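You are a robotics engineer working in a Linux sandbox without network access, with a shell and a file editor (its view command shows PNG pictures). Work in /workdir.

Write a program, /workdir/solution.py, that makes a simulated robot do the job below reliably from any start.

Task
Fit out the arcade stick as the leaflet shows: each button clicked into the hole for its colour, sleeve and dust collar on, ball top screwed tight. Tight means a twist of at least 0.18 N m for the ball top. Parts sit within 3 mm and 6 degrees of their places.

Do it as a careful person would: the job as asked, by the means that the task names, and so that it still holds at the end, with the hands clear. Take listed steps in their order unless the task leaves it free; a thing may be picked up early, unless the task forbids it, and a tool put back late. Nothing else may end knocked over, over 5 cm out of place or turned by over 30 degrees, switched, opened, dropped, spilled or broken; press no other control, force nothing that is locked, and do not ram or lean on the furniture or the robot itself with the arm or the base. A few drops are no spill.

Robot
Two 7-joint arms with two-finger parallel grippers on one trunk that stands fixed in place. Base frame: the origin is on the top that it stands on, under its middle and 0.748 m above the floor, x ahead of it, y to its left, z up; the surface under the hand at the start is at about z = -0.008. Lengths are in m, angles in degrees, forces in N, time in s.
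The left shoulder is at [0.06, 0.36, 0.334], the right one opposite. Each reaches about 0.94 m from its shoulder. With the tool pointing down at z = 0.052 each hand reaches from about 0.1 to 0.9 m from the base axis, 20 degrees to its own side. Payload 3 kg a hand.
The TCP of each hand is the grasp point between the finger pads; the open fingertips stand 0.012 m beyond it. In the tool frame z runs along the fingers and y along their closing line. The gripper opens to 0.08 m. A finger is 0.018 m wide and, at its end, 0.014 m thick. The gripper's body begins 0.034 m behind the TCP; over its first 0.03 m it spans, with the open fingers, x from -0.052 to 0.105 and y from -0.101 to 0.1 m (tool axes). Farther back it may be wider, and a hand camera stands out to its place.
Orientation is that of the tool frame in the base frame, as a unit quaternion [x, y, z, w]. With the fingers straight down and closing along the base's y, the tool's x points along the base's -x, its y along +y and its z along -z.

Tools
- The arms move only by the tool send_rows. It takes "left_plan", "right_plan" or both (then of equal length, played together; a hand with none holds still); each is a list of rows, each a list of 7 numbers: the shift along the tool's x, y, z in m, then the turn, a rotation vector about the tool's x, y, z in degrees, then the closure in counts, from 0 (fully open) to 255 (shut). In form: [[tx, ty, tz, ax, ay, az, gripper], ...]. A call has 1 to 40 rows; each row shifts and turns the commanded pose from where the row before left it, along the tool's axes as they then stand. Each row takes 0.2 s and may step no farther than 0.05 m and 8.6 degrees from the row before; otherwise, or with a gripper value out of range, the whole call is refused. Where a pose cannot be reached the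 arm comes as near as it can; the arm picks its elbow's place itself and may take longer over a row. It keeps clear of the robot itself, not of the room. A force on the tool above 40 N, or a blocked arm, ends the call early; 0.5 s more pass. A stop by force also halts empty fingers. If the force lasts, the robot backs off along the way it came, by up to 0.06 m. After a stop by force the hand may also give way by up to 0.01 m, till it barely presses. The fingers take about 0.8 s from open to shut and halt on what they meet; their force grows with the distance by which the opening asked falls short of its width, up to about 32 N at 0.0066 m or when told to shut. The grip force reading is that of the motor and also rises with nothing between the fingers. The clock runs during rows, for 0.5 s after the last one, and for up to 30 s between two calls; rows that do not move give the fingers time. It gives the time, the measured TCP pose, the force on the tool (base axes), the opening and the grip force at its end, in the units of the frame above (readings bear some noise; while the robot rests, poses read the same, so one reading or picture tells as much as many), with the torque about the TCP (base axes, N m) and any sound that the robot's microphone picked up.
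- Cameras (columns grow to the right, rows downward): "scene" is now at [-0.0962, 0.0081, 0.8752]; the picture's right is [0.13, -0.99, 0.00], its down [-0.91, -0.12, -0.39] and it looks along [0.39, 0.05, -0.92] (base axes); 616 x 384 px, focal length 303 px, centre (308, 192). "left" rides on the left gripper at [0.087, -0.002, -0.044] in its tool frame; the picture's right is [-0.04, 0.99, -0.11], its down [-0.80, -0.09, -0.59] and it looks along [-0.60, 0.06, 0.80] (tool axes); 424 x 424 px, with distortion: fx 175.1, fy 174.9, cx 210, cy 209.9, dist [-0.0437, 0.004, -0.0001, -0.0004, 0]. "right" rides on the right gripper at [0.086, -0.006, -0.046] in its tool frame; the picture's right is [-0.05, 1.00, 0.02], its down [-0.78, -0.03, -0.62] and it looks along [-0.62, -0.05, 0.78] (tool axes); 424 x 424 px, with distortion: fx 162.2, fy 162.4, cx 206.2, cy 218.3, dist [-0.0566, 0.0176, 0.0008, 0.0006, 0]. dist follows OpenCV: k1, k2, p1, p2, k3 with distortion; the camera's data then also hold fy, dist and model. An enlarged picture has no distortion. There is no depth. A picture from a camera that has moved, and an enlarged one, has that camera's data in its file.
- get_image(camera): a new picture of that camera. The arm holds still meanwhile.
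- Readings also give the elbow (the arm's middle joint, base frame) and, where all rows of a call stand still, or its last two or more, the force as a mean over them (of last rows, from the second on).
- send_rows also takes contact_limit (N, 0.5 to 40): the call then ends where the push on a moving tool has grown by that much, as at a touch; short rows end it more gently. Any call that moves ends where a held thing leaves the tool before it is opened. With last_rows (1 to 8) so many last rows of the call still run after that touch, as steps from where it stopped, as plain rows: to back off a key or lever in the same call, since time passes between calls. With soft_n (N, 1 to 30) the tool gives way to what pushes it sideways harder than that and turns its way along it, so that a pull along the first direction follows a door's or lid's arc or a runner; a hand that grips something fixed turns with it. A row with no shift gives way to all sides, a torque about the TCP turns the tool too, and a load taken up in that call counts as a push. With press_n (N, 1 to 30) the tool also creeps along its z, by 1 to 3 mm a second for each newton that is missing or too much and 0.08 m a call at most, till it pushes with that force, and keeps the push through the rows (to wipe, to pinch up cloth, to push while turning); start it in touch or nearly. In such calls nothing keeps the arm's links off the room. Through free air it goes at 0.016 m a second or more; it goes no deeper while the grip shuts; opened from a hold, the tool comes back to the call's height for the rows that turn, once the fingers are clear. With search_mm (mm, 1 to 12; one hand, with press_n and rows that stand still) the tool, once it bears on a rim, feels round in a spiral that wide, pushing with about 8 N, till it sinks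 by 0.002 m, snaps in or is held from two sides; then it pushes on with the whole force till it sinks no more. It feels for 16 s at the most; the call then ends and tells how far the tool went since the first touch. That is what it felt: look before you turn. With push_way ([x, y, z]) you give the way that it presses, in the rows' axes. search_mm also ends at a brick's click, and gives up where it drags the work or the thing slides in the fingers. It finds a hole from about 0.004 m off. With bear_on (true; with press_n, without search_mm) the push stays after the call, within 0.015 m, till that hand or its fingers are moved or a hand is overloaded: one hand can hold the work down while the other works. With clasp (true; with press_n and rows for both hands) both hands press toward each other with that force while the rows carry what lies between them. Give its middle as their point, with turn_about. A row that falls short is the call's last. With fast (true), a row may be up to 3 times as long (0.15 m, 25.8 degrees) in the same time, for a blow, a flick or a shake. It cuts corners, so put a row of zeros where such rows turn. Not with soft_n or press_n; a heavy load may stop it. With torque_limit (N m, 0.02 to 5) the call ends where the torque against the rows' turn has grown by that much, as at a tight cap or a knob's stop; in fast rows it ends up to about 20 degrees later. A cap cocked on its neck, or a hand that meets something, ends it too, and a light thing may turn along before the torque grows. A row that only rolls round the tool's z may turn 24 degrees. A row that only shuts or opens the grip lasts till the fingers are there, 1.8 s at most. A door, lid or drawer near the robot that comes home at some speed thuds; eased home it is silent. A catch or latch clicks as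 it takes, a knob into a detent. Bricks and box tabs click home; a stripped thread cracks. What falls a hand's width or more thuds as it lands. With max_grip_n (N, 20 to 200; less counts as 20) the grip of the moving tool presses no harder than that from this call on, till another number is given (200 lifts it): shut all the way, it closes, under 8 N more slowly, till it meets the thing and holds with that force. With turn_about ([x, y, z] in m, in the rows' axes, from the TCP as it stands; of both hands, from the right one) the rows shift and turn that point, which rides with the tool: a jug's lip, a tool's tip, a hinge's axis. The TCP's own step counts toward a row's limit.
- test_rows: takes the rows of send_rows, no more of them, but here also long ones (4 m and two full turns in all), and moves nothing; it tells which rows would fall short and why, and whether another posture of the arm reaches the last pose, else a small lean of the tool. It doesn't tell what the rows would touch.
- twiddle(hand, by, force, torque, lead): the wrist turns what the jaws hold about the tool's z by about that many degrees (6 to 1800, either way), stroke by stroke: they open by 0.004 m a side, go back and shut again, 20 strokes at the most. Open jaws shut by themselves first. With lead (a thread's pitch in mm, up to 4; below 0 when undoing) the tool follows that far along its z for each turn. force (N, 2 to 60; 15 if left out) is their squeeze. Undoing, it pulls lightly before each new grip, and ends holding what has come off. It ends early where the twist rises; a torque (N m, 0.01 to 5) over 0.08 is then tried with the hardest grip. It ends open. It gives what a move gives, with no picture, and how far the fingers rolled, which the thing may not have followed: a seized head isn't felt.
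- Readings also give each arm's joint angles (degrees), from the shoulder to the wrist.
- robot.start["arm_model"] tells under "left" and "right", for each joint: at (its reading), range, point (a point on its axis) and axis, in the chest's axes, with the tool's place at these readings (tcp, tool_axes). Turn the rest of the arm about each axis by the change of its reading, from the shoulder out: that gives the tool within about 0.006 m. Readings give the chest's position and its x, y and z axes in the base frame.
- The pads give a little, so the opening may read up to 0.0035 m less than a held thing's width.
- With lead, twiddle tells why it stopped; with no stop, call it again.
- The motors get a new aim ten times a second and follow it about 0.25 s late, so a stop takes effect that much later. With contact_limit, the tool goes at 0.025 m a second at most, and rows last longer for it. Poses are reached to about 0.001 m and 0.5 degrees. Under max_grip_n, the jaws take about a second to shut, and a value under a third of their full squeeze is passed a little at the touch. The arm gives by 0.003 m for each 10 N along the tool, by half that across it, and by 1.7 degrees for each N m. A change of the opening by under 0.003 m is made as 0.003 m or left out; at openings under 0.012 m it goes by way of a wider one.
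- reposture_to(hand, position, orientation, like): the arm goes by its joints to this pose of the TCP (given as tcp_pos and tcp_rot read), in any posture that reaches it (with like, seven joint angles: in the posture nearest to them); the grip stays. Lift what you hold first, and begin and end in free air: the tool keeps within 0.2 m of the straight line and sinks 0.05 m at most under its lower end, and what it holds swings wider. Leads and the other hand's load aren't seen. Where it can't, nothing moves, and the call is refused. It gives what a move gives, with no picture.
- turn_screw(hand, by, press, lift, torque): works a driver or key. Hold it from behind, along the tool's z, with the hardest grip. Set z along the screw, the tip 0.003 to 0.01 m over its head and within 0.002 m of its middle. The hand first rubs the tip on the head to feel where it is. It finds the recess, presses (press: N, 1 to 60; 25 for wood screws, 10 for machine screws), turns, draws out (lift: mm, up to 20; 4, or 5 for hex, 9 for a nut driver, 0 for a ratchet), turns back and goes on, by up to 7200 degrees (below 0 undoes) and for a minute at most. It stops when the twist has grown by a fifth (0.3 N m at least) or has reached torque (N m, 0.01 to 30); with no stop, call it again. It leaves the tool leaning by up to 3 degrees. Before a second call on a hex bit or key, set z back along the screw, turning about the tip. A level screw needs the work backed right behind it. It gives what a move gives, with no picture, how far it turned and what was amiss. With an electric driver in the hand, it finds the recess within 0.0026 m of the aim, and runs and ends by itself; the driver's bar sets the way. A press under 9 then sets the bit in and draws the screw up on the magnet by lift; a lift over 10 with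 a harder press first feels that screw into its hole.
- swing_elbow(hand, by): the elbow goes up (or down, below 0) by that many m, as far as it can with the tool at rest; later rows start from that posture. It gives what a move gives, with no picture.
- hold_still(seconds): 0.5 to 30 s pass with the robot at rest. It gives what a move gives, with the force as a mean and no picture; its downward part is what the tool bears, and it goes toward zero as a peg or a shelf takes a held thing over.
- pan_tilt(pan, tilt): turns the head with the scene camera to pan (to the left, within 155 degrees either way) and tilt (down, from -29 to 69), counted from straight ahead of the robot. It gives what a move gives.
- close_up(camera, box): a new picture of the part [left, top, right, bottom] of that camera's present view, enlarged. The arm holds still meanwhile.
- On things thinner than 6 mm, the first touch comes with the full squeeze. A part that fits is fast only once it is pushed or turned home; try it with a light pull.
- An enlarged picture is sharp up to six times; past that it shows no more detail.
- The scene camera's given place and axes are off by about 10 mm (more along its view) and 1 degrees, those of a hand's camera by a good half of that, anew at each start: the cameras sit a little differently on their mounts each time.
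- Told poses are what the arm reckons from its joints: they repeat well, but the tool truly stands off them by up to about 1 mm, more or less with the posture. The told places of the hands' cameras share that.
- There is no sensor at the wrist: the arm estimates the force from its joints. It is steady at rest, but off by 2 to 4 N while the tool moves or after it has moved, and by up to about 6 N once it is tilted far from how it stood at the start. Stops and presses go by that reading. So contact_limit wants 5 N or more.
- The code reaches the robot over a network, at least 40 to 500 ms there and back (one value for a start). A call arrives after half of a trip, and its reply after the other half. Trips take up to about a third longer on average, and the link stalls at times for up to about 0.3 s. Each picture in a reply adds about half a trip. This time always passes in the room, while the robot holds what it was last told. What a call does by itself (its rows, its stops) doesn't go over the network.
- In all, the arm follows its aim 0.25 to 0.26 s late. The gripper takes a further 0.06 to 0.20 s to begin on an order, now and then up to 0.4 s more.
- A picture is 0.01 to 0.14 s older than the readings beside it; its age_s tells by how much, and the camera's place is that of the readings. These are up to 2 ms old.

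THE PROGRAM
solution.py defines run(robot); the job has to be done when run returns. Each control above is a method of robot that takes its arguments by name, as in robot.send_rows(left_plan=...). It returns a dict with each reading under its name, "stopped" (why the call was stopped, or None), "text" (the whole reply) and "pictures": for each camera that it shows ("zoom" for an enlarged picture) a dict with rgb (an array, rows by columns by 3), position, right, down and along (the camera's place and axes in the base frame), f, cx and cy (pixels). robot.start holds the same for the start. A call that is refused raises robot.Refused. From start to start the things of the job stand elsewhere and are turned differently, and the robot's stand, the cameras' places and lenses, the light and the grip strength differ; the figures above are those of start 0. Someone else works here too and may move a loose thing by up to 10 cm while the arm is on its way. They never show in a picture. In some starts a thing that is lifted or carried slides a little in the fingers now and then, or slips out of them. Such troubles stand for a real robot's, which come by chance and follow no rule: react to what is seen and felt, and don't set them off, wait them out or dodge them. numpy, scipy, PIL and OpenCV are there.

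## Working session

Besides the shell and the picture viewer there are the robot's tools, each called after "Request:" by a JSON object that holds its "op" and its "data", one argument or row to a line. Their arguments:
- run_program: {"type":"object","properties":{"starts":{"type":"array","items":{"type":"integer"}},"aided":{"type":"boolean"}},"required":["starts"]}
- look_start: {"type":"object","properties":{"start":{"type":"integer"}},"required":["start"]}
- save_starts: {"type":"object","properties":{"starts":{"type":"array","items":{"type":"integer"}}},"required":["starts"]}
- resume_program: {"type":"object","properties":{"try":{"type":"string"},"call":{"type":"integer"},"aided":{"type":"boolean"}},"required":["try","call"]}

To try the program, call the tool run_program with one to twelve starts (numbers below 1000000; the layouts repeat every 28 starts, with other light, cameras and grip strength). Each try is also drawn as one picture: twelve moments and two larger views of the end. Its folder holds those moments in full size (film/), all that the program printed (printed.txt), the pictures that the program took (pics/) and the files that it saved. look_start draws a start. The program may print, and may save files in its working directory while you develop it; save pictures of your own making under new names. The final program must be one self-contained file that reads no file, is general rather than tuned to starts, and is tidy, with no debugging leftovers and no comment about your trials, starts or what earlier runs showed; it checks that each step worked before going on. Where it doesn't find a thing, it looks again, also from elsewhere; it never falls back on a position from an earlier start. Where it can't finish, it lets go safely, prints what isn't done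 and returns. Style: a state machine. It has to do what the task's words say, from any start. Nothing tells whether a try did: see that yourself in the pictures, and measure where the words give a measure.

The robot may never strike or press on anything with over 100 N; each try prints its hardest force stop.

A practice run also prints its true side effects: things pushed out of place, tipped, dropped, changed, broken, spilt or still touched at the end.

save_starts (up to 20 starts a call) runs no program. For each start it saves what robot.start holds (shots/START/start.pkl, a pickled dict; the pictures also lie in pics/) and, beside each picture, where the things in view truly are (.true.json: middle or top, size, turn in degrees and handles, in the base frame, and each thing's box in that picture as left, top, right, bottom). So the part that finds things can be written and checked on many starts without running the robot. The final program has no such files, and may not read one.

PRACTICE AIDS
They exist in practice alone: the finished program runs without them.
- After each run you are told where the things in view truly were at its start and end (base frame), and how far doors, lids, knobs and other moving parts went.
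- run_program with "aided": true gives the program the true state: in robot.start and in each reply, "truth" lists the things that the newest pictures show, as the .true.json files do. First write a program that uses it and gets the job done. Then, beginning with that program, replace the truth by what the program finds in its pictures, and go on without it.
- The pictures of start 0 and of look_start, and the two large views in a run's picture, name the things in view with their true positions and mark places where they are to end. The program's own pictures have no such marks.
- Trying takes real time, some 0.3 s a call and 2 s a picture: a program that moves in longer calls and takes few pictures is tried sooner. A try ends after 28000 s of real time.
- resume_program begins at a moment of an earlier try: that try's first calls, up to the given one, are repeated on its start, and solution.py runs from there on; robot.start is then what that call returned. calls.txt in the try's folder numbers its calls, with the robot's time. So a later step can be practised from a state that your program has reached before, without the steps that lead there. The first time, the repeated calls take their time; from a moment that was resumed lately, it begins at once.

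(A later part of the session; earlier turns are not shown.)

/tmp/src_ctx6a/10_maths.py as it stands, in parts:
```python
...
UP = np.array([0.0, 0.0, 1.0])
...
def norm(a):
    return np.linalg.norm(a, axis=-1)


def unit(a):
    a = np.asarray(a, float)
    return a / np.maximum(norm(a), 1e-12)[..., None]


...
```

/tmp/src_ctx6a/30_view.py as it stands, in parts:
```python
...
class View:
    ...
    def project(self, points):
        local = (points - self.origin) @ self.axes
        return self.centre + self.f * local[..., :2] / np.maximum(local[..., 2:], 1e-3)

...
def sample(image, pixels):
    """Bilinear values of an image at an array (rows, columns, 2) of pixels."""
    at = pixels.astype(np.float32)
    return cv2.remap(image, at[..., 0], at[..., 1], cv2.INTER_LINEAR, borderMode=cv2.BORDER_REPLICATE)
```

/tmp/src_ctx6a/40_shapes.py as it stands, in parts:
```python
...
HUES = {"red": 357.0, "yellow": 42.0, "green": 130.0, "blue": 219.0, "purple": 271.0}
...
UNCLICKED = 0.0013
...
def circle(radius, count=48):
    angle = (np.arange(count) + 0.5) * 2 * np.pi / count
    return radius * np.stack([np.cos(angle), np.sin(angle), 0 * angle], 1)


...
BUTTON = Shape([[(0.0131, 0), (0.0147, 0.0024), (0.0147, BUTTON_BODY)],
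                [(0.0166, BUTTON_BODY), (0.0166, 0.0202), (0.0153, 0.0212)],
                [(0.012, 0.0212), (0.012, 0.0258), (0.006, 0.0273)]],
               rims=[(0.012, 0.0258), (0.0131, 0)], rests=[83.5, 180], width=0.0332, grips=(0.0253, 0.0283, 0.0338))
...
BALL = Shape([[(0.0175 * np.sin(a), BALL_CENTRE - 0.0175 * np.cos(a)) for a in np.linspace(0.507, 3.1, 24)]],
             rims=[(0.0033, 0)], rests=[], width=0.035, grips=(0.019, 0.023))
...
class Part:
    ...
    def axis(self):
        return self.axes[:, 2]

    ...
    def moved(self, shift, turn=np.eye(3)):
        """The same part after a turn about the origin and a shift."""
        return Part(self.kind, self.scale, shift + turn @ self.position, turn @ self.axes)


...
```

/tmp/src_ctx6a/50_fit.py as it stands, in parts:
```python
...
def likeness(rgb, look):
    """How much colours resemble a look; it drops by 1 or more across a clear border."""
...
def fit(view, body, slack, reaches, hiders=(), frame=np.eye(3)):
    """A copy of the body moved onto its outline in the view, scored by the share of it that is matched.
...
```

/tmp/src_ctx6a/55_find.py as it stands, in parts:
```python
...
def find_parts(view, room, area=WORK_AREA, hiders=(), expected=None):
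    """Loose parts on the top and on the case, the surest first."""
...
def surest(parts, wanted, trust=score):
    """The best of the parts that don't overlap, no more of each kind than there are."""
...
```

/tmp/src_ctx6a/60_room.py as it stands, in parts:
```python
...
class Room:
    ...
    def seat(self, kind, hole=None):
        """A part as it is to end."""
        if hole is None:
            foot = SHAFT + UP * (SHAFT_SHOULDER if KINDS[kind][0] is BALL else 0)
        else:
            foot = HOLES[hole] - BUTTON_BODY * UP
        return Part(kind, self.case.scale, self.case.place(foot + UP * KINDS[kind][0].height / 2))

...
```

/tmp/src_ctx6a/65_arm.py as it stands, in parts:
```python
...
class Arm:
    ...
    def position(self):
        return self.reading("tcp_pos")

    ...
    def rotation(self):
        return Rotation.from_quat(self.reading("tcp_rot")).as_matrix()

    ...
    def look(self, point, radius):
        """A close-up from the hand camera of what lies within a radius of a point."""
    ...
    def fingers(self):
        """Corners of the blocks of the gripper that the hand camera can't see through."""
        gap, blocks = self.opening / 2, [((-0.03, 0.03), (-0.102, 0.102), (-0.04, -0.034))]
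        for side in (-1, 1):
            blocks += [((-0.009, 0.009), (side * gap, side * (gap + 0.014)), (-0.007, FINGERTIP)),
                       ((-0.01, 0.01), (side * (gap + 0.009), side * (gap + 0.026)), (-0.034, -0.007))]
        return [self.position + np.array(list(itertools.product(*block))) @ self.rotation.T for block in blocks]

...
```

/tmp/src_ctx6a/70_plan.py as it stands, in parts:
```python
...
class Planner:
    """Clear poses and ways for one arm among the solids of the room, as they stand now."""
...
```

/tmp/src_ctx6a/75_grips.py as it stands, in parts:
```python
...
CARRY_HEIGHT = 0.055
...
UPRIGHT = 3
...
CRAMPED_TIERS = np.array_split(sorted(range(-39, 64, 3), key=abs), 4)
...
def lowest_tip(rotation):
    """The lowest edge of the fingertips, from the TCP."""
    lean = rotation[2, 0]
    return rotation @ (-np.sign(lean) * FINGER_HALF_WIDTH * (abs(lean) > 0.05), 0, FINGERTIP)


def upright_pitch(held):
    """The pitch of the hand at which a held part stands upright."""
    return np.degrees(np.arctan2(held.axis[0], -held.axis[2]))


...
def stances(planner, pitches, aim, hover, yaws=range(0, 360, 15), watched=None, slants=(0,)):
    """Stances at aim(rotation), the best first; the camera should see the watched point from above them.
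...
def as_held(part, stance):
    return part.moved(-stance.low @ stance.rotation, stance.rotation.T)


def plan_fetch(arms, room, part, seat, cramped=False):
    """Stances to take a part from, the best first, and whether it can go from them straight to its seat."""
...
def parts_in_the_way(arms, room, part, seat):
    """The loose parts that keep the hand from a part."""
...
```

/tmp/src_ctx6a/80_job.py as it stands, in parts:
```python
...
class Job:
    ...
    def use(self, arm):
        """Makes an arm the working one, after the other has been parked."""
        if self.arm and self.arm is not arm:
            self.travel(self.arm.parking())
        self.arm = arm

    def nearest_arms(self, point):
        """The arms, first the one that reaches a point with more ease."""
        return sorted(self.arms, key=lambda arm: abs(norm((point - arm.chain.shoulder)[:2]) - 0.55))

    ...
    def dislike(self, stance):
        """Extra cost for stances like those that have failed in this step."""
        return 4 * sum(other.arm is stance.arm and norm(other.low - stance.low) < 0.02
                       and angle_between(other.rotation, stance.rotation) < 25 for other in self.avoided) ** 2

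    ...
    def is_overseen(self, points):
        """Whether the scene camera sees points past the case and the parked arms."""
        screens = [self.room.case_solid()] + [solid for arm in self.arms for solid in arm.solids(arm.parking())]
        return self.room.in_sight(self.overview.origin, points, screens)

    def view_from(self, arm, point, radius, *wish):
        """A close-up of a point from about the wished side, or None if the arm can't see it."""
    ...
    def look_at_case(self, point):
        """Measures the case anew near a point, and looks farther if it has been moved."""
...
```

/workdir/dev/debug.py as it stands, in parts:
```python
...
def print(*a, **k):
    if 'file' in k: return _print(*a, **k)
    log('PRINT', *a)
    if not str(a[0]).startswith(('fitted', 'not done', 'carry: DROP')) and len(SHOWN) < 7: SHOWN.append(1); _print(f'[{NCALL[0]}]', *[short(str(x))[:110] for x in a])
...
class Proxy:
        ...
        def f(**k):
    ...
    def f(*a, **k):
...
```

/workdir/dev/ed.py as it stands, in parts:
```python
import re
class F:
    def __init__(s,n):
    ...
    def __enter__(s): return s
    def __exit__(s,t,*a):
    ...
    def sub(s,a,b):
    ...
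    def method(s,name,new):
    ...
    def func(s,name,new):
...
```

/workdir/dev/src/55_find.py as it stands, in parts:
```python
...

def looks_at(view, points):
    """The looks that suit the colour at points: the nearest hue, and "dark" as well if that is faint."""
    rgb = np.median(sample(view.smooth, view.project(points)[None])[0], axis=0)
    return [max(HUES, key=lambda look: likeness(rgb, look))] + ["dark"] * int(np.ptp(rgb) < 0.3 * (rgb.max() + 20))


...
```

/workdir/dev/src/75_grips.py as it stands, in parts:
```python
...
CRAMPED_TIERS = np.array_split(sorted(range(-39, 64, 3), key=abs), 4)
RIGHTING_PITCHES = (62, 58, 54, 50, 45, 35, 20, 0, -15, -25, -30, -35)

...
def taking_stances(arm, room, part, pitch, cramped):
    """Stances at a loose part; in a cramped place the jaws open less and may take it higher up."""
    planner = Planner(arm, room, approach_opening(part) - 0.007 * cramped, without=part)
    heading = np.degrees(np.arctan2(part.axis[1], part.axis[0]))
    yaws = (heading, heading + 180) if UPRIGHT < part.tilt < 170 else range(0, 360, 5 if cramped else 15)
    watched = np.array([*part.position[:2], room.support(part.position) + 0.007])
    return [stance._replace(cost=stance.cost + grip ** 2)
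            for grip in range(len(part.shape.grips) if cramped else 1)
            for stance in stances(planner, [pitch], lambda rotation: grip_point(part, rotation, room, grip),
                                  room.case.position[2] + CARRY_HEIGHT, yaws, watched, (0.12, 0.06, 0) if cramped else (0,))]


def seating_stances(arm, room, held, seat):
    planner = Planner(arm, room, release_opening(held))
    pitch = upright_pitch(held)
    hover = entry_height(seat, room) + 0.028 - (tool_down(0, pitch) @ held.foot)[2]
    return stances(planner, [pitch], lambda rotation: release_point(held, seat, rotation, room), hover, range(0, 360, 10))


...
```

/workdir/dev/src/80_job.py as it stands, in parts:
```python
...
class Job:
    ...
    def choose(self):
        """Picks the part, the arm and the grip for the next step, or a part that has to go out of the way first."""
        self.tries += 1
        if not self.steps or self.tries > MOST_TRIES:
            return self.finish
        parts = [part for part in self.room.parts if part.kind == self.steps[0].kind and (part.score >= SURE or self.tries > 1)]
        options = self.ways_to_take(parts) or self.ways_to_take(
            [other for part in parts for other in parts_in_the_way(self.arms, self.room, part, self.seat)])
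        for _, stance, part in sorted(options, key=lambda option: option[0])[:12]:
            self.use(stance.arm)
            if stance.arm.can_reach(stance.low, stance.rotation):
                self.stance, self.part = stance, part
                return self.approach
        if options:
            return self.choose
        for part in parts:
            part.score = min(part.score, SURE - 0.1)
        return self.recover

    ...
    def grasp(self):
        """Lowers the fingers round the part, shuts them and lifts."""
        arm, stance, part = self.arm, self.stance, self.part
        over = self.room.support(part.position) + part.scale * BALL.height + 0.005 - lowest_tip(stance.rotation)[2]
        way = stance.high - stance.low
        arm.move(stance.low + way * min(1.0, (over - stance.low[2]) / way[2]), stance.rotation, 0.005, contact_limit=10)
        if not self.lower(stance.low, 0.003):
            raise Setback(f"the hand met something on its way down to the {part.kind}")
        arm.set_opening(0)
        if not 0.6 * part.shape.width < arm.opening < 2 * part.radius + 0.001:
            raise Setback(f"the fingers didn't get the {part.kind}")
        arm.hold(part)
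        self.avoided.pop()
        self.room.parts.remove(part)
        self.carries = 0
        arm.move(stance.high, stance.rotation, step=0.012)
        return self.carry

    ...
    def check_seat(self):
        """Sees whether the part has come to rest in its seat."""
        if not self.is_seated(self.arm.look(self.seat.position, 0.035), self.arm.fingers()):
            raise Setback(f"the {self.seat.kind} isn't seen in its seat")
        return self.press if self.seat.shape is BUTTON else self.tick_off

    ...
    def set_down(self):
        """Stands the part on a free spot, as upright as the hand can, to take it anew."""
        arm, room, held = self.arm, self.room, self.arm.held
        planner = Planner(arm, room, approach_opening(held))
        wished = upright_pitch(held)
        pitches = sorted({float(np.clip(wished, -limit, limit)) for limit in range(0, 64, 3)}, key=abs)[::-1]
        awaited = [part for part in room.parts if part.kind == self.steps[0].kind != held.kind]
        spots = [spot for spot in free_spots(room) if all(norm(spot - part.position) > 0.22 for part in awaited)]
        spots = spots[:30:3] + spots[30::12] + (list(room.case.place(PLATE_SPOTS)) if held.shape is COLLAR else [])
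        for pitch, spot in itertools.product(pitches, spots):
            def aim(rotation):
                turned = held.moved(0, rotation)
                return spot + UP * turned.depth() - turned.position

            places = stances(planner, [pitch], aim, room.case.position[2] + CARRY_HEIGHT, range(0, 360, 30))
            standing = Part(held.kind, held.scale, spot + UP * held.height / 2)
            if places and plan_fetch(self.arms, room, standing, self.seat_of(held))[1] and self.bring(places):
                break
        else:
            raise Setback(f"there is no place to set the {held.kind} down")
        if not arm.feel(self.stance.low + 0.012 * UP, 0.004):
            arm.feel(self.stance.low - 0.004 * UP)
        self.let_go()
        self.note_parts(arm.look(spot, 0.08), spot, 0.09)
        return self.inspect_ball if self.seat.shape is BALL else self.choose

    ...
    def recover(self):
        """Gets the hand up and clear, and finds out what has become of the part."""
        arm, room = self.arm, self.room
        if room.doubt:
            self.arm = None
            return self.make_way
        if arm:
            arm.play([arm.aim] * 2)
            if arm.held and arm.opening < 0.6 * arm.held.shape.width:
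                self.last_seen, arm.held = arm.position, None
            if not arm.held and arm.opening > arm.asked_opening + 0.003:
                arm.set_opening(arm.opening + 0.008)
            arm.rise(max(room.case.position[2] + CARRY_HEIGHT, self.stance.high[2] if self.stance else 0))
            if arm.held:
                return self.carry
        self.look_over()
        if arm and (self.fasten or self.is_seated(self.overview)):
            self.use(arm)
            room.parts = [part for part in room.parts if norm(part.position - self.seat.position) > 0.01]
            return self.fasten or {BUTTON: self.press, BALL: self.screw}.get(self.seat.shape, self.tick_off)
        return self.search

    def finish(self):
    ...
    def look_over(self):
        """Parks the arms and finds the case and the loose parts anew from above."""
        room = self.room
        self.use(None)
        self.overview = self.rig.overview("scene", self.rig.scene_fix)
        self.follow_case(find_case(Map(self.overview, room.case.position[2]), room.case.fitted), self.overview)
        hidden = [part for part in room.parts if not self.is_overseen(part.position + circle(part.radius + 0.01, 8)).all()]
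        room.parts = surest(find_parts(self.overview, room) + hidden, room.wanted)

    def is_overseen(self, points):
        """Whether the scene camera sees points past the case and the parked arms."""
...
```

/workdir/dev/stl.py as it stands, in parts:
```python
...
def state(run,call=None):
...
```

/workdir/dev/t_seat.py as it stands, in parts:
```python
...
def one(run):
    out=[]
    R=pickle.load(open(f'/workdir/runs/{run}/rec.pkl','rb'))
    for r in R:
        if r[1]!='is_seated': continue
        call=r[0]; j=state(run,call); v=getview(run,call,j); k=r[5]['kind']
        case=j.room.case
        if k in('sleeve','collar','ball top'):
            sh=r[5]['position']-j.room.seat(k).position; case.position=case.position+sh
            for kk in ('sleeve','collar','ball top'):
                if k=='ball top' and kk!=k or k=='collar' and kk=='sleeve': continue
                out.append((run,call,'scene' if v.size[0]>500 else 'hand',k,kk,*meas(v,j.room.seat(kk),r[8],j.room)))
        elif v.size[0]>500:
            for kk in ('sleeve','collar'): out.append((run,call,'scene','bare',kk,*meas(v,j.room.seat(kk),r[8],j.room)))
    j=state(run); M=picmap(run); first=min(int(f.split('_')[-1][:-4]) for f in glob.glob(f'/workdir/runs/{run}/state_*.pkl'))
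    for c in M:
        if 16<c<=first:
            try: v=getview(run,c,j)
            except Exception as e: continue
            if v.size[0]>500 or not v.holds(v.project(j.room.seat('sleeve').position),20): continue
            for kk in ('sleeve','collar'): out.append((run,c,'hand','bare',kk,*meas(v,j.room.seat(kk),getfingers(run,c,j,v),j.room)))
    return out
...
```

```bash
cd /workdir/dev && cp -r src /tmp/src_ctx7a && python - <<'P'
from ed import *
with F('80') as f:
    f.method('is_seated','''
    def is_seated(self, view):
        """Whether the working hand's view shows the step's part in its seat; a dark one has to stand out from the plate."""
        part = self.seat.moved(UP * UNCLICKED / 2 * (self.seat.shape is BUTTON))
        seen = fit(view, part, (0.0005, 0.0005, 0.002, 0.5, 0.5, 0), (0.004, 0.002, 0.001), self.arm.fingers())
        own, plate = (colour_at(view, ring).max() for ring in (part.position + circle(0.8 * part.radius), part.foot + circle(0.03)))
        return seen.score > 0.55 and norm(seen.position - part.position) < 0.0025 and (part.look != "dark" or own < plate / 2)
''')
    f.sub("self.is_seated(self.arm.look(self.seat.position, 0.035), self.arm.fingers())","self.is_seated(self.arm.look(self.seat.position, 0.035))")
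    f.sub('''        if arm and (self.fasten or self.is_seated(self.overview)):
            self.use(arm)
            room.parts = [part for part in room.parts if norm(part.position - self.seat.position) > 0.01]
            return self.fasten or {BUTTON: self.press, BALL: self.screw}.get(self.seat.shape, self.tick_off)
        return self.search
''','''        if arm and self.fasten:
            self.use(arm)
            return self.fasten
        lost_near_seat = self.last_seen is not None and norm((self.last_seen - self.seat.position)[:2]) < 0.12
        return self.review_seat if lost_near_seat else self.search

    def review_seat(self):
        """Looks whether a part that was last known near its seat has come to rest in it."""
        for arm in self.nearest_arms(self.seat.position):
            view = self.view_from(arm, self.seat.position, 0.035, -45 * arm.chain.side, 0, 0.15, 40)
            if view:
                self.look_at_case(self.seat.position)
                if self.is_seated(view):
                    return {BUTTON: self.press, BALL: self.screw}.get(self.seat.shape, self.tick_off)
        return self.search
''')
    f.sub('''        hidden = [part for part in room.parts if not self.is_overseen(part.position + circle(part.radius + 0.01, 8)).all()]
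        room.parts = surest(find_parts(self.overview, room) + hidden, room.wanted)
''','''        hidden = [part for part in room.parts if not self.is_overseen(part.position + circle(part.radius + 0.01, 8)).all()]
        loose = [part for part in find_parts(self.overview, room) if norm(part.position - self.seat.position) > 0.004]
        room.parts = surest(loose + hidden, room.wanted)
''')
    f.sub('''            [other for part in parts for other in parts_in_the_way(self.arms, self.room, part, self.seat)])
''','''            [other for part in parts for other in parts_in_the_way(self.arms, self.room, part, self.seat)])
        options = options or [(take.cost + self.dislike(take), take, part)
                              for part in parts for take in freeing_stances(self.arms, self.room, part)]
''')
    f.sub("arm.opening < 2 * part.radius + 0.001:","arm.opening < stance.opening - 0.004:")
    f.sub("wished = upright_pitch(held)\n","wished = upright_pitch(held) if abs(held.axis[1]) < 0.3 else self.stance.pitch\n")
with F('55') as f:
    f.func('looks_at','''
def colour_at(view, points):
    return np.median(sample(view.smooth, view.project(points)[None])[0], axis=0)


def looks_at(view, points):
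    """The looks that suit the colour at points: the nearest hue, and "dark" as well if that is faint."""
    rgb = colour_at(view, points)
    return [max(HUES, key=lambda look: likeness(rgb, look))] + ["dark"] * int(np.ptp(rgb) < 0.3 * (rgb.max() + 20))
''')
with F('75') as f:
    f.sub('''def seating_stances(''','''def freeing_stances(arms, room, part):
    """Stances to draw a fallen part away from what it lies against, however it comes to sit in the jaws."""
    support, found = room.support(part.position), []
    watched = np.array([*part.position[:2], support + 0.007])
    for pitches in CRAMPED_TIERS if part.tilt > UPRIGHT else []:
        for arm, aside in itertools.product(arms, (0, -0.005, 0.005, -0.01, 0.01)):
            def aim(rotation):
                point = part.position + aside * unit(rotation[:, 0] * (1, 1, 0))
                return np.array([*point[:2], max(point[2] + 0.006, support + 0.0025 - lowest_tip(rotation)[2])])

            planner = Planner(arm, room, np.hypot(2 * part.radius, part.height) + 0.006, without=part)
            found += [stance._replace(cost=stance.cost + (aside / 0.005) ** 2)
                      for stance in stances(planner, pitches, aim, room.case.position[2] + CARRY_HEIGHT, range(0, 360, 10),
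                                            watched, CRAMPED_SLANTS)]
        if found:
            break
    return found


def seating_stances(''')
    f.sub("(0.12, 0.06, 0) if cramped else (0,)","CRAMPED_SLANTS if cramped else (0,)")
    f.sub("RIGHTING_PITCHES = ","CRAMPED_SLANTS = (0.12, 0.06, 0)\nRIGHTING_PITCHES = ")
P
cat > /tmp/t1.py <<'P'
from stl import *
j=state('035_start13',470)
p=[p for p in j.room.parts if p.kind=='sleeve'][0]; print(p.position,p.axis,p.score)
t=time.time(); print(plan_fetch(j.arms,j.room,p,j.seat),time.time()-t)
t=time.time(); S=sorted(freeing_stances(j.arms,j.room,p),key=stance_cost); print(len(S),time.time()-t)
for s in S[:8]: print(s.arm.name,round(s.cost,1),s.pitch,round(np.degrees(np.arctan2(-s.rotation[0, 1], s.rotation[1, 1]))),s.low,as_held(p,s).position*1e3,as_held(p,s).axis)
P
OMP_NUM_THREADS=1 PYTHONPATH=. python /tmp/t1.py
grep -h "REFUSED" ../runs/03[45]_*/log.txt | cut -c1-230 | awk '{$1="";print}' | sed 's/. REFUSED reposture_to//; s/\.\([0-9]\)[0-9][0-9],/.\1,/g' | cut -c1-190 | head -60
```

```text
  {'position': [0.1, 0.3, 0.121], 'like': [46.5, 56.98, 37.1, 76.0, 0.7, 64.6, -59.954]} right it found no way there; nothing moved
  {'position': [0.2, 0.0, 0.123], 'like': [49.0, 12.5, 22.7, 141.6, 101.9, -1.58, -51.37]} right it found no way there; nothing moved
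  {'position': [0.3, -0.0, 0.144], 'like': [-0.4, 16.7, 61.6, 143.0, 92.6, -9.0, -112.666]} left it found no way there; nothing moved
  {'position': [0.2, 0.1, 0.134], 'like': [-18.9, 12.9, 70.4, 147.8, 155.1, -29.91, -177.099]} left it found no way there; nothing moved
  {'position': [0.3, 0.1, 0.133], 'like': [-13.1, 13.6, 65.7, 151.0, 97.0, -19.9, -115.713]} left it found no way there; nothing moved
  {'position': [0.5, 0.3, 0.194], 'like': [-30.9, 13.7, 44.0, 147.6, 45.3, -24.5, -40.952]} left it found no way there; nothing moved
  {'position': [0.3, 0.1, 0.098], 'like': [-28.9, 26.9, 66.0, 142.8, 135.1, -24.5, -5.87]} left it found no way there; nothing moved
  {'position': [0.2, 0.1, 0.099], 'like': [-9.0, 20.6, 58.0, 146.3, 140.4, -28.3, -176.579]} left it found no way there; nothing moved
  {'position': [0.2, 0.1, 0.099], 'like': [-0.7, 17.8, 47.9, 144.79, 149.13, -26.7, -176.063]} left it found no way there; nothing moved
  {'position': [0.2, 0.1, 0.099], 'like': [-5.5, 19.6, 53.9, 145.4, 143.8, -27.88, -170.285]} left it found no way there; nothing moved
  {'position': [0.2, 0.1, 0.099], 'like': [-14.1, 23.0, 64.1, 147.6, 134.5, -29.5, -170.505]} left it found no way there; nothing moved
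  {'position': [0.3, 0.1, 0.106], 'like': [78.28, 24.7, -18.5, 126.0, -92.8, 6.8, -49.771]} right it found no way there; nothing moved
  {'position': [0.3, 0.2, 0.107], 'like': [65.1, 33.1, -1.2, 110.12, -49.4, 29.2, -90.433]} right it found no way there; nothing moved
  {'position': [0.3, 0.0, 0.119], 'like': [23.6, 18.8, 34.3, 139.3, 36.5, 9.5, -32.211]} right it found no way there; nothing moved
  {'position': [0.4, -0.0, 0.119], 'like': [3.0, 16.7, 47.2, 145.9, 60.4, -0.7, -51.188]} right it found no way there; nothing moved
  {'position': [0.22, 0.0, 0.097], 'like': [16.9, 16.0, 47.1, 146.9, -28.8, 24.7, -90.475]} right it found no way there; nothing moved
  {'position': [0.1, -0.0, 0.141], 'like': [27.0, 14.8, 56.8, 143.1, 98.1, -9.6, -132.637]} left it found no way there; nothing moved
  {'position': [0.1, 0.1, 0.097], 'like': [16.3, 18.1, 64.6, 152.1, 139.4, -25.8, -162.517]} left it found no way there; nothing moved
  {'position': [0.1, 0.1, 0.097], 'like': [12.2, 20.9, 69.8, 153.1, 133.3, -27.67, -155.857]} left it found no way there; nothing moved
  {'position': [0.1, 0.1, 0.097], 'like': [21.41, 16.44, 58.5, 150.9, 144.6, -25.0, -168.221]} left it found no way there; nothing moved
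  {'position': [0.1, 0.11, 0.097], 'like': [14.5, 18.2, 66.6, 152.9, 137.97, -25.3, 29.208]} left it found no way there; nothing moved
  {'position': [0.1, 0.1, 0.097], 'like': [25.9, 14.6, 52.7, 150.4, 149.6, -23.7, -174.052]} left it found no way there; nothing moved
  {'position': [0.1, 0.1, 0.097], 'like': [9.2, 23.4, 73.4, 154.1, 128.7, -29.2, -131.081]} left it found no way there; nothing moved
  {'position': [0.1, 0.11, 0.096], 'like': [18.9, 16.2, 61.0, 152.0, 143.3, -24.2, 23.165]} left it found no way there; nothing moved
  {'position': [0.2, -0.0, 0.12], 'like': [23.88, 12.0, 52.4, 146.7, 112.0, -8.6, -122.6]} left it found no way there; nothing moved
  {'position': [0.1, 0.1, 0.096], 'like': [31.26, 13.5, 46.3, 149.8, 154.0, -23.0, -179.099]} left it found no way there; nothing moved
  {'position': [0.2, -0.12, 0.154], 'like': [22.2, 20.66, 52.2, 133.9, 95.7, -8.9, -8.111]} left it found no way there; nothing moved
  {'position': [0.1, 0.0, 0.107], 'like': [82.0, 8.7, -18.7, 149.47, -108.5, -2.8, -35.35]} right it found no way there; nothing moved
  {'position': [0.2, 0.0, 0.151], 'like': [78.5, 6.9, -17.3, 143.3, -100.35, 19.2, -53.478]} right it found no way there; nothing moved
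  {'position': [0.2, 0.1, 0.205], 'like': [80.0, 4.9, -23.0, 140.3, -86.8, 1.1, -67.982]} right it found no way there; nothing moved
  {'position': [0.3, 0.1, 0.138], 'like': [77.6, 14.3, -17.7, 137.1, -58.9, 15.23, -98.767]} right it found no way there; nothing moved
  {'position': [0.2, 0.1, 0.097], 'like': [74.7, 22.2, -10.1, 125.1, 13.6, 47.2, -165.689]} right it found no way there; nothing moved
  {'position': [0.32, 0.2, 0.108], 'like': [96.5, 36.6, -38.7, 114.7, -93.6, -3.9, -50.345]} right it found no way there; nothing moved
  {'position': [0.3, 0.1, 0.104], 'like': [78.7, 29.2, -17.5, 120.1, -43.5, 21.2, -105.49]} right it found no way there; nothing moved
  {'position': [0.3, 0.2, 0.111], 'like': [89.7, 37.4, -29.5, 109.6, -87.7, 6.79, -53.545]} right it found no way there; nothing moved
  {'position': [0.4, 0.2, 0.209], 'like': [87.7, 31.0, -33.8, 108.3, -80.6, 9.5, -53.691]} right it found no way there; nothing moved
  {'position': [0.4, 0.1, 0.144], 'like': [74.3, 26.4, -15.1, 116.8, -37.0, 27.9, -107.163]} right it found no way there; nothing moved
  {'position': [0.4, 0.6, 0.17], 'like': [3.7, 15.0, -49.8, 136.1, -99.41, -9.5, 55.542]} left it found no way there; nothing moved
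  {'position': [0.2, 0.5, 0.1], 'like': [-0.7, 20.8, -64.0, 148.7, -137.8, -28.3, 78.242]} left it found no way there; nothing moved
  {'position': [0.2, 0.5, 0.1], 'like': [2.6, 23.3, -68.0, 149.5, -133.2, -29.9, 83.564]} left it found no way there; nothing moved
  {'position': [0.2, 0.5, 0.1], 'like': [-3.9, 19.43, -59.5, 147.7, -142.6, -27.3, 83.827]} left it found no way there; nothing moved
  {'position': [0.3, 0.6, 0.151], 'like': [-8.9, 7.9, -47.5, 144.8, -127.0, -22.5, 57.908]} left it found no way there; nothing moved
  {'position': [0.4, 0.5, 0.127], 'like': [-9.2, 11.0, -39.9, 151.86, -97.2, -22.4, 63.836]} left it found no way there; nothing moved
  {'position': [0.3, 0.5, 0.135], 'like': [-4.5, 7.8, -44.2, 148.1, -120.7, -17.2, 72.275]} left it found no way there; nothing moved
  {'position': [0.4, 0.2, 0.092], 'like': [35.5, 11.7, -34.3, 149.1, -116.3, -6.4, -113.612]} left it found no way there; nothing moved
  {'position': [0.4, 0.5, 0.147], 'like': [-34.9, 6.0, -6.5, 149.3, -87.81, -6.3, -15.691]} left it found no way there; nothing moved
  {'position': [0.44, 0.5, 0.122], 'like': [-35.2, 9.1, -8.3, 150.51, -85.3, -7.9, -21.552]} left it found no way there; nothing moved
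  {'position': [0.2, 0.5, 0.101], 'like': [-48.7, 13.9, -16.7, 148.5, -138.6, -28.4, 36.397]} left it found no way there; nothing moved
  {'position': [0.1, 0.5, 0.129], 'like': [22.91, 21.7, -92.2, 156.2, -154.8, -28.9, 77.519]} left it found no way there; nothing moved
  {'position': [0.1, 0.5, 0.13], 'like': [18.9, 20.4, -88.0, 154.8, -157.5, -29.99, 90.32]} left it found no way there; nothing moved
  {'position': [0.3, -0.0, 0.094], 'like': [57.3, 15.2, -12.8, 144.1, -83.3, 0.43, -76.595]} left it found no way there; nothing moved
  {'position': [0.1, -0.1, 0.094], 'like': [55.3, 16.05, 18.4, 140.4, -12.0, 24.76, -115.889]} left it found no way there; nothing movedTraceback (most recent call last):
  File "/tmp/t1.py", line 1, in <module>
    from stl import *
  File "/workdir/dev/stl.py", line 1, in <module>
    from lib import *
  File "/workdir/dev/lib.py", line 3, in <module>
    exec(compile(open(f).read(),f,'exec'))
    ~~~~^^^^^^^^^^^^^^^^^^^^^^^^^^^^^^^^^^
  File "/workdir/dev/src/00_head.py", line 11, in <module>
    import cv2
ModuleNotFoundError: No module named 'cv2'
```

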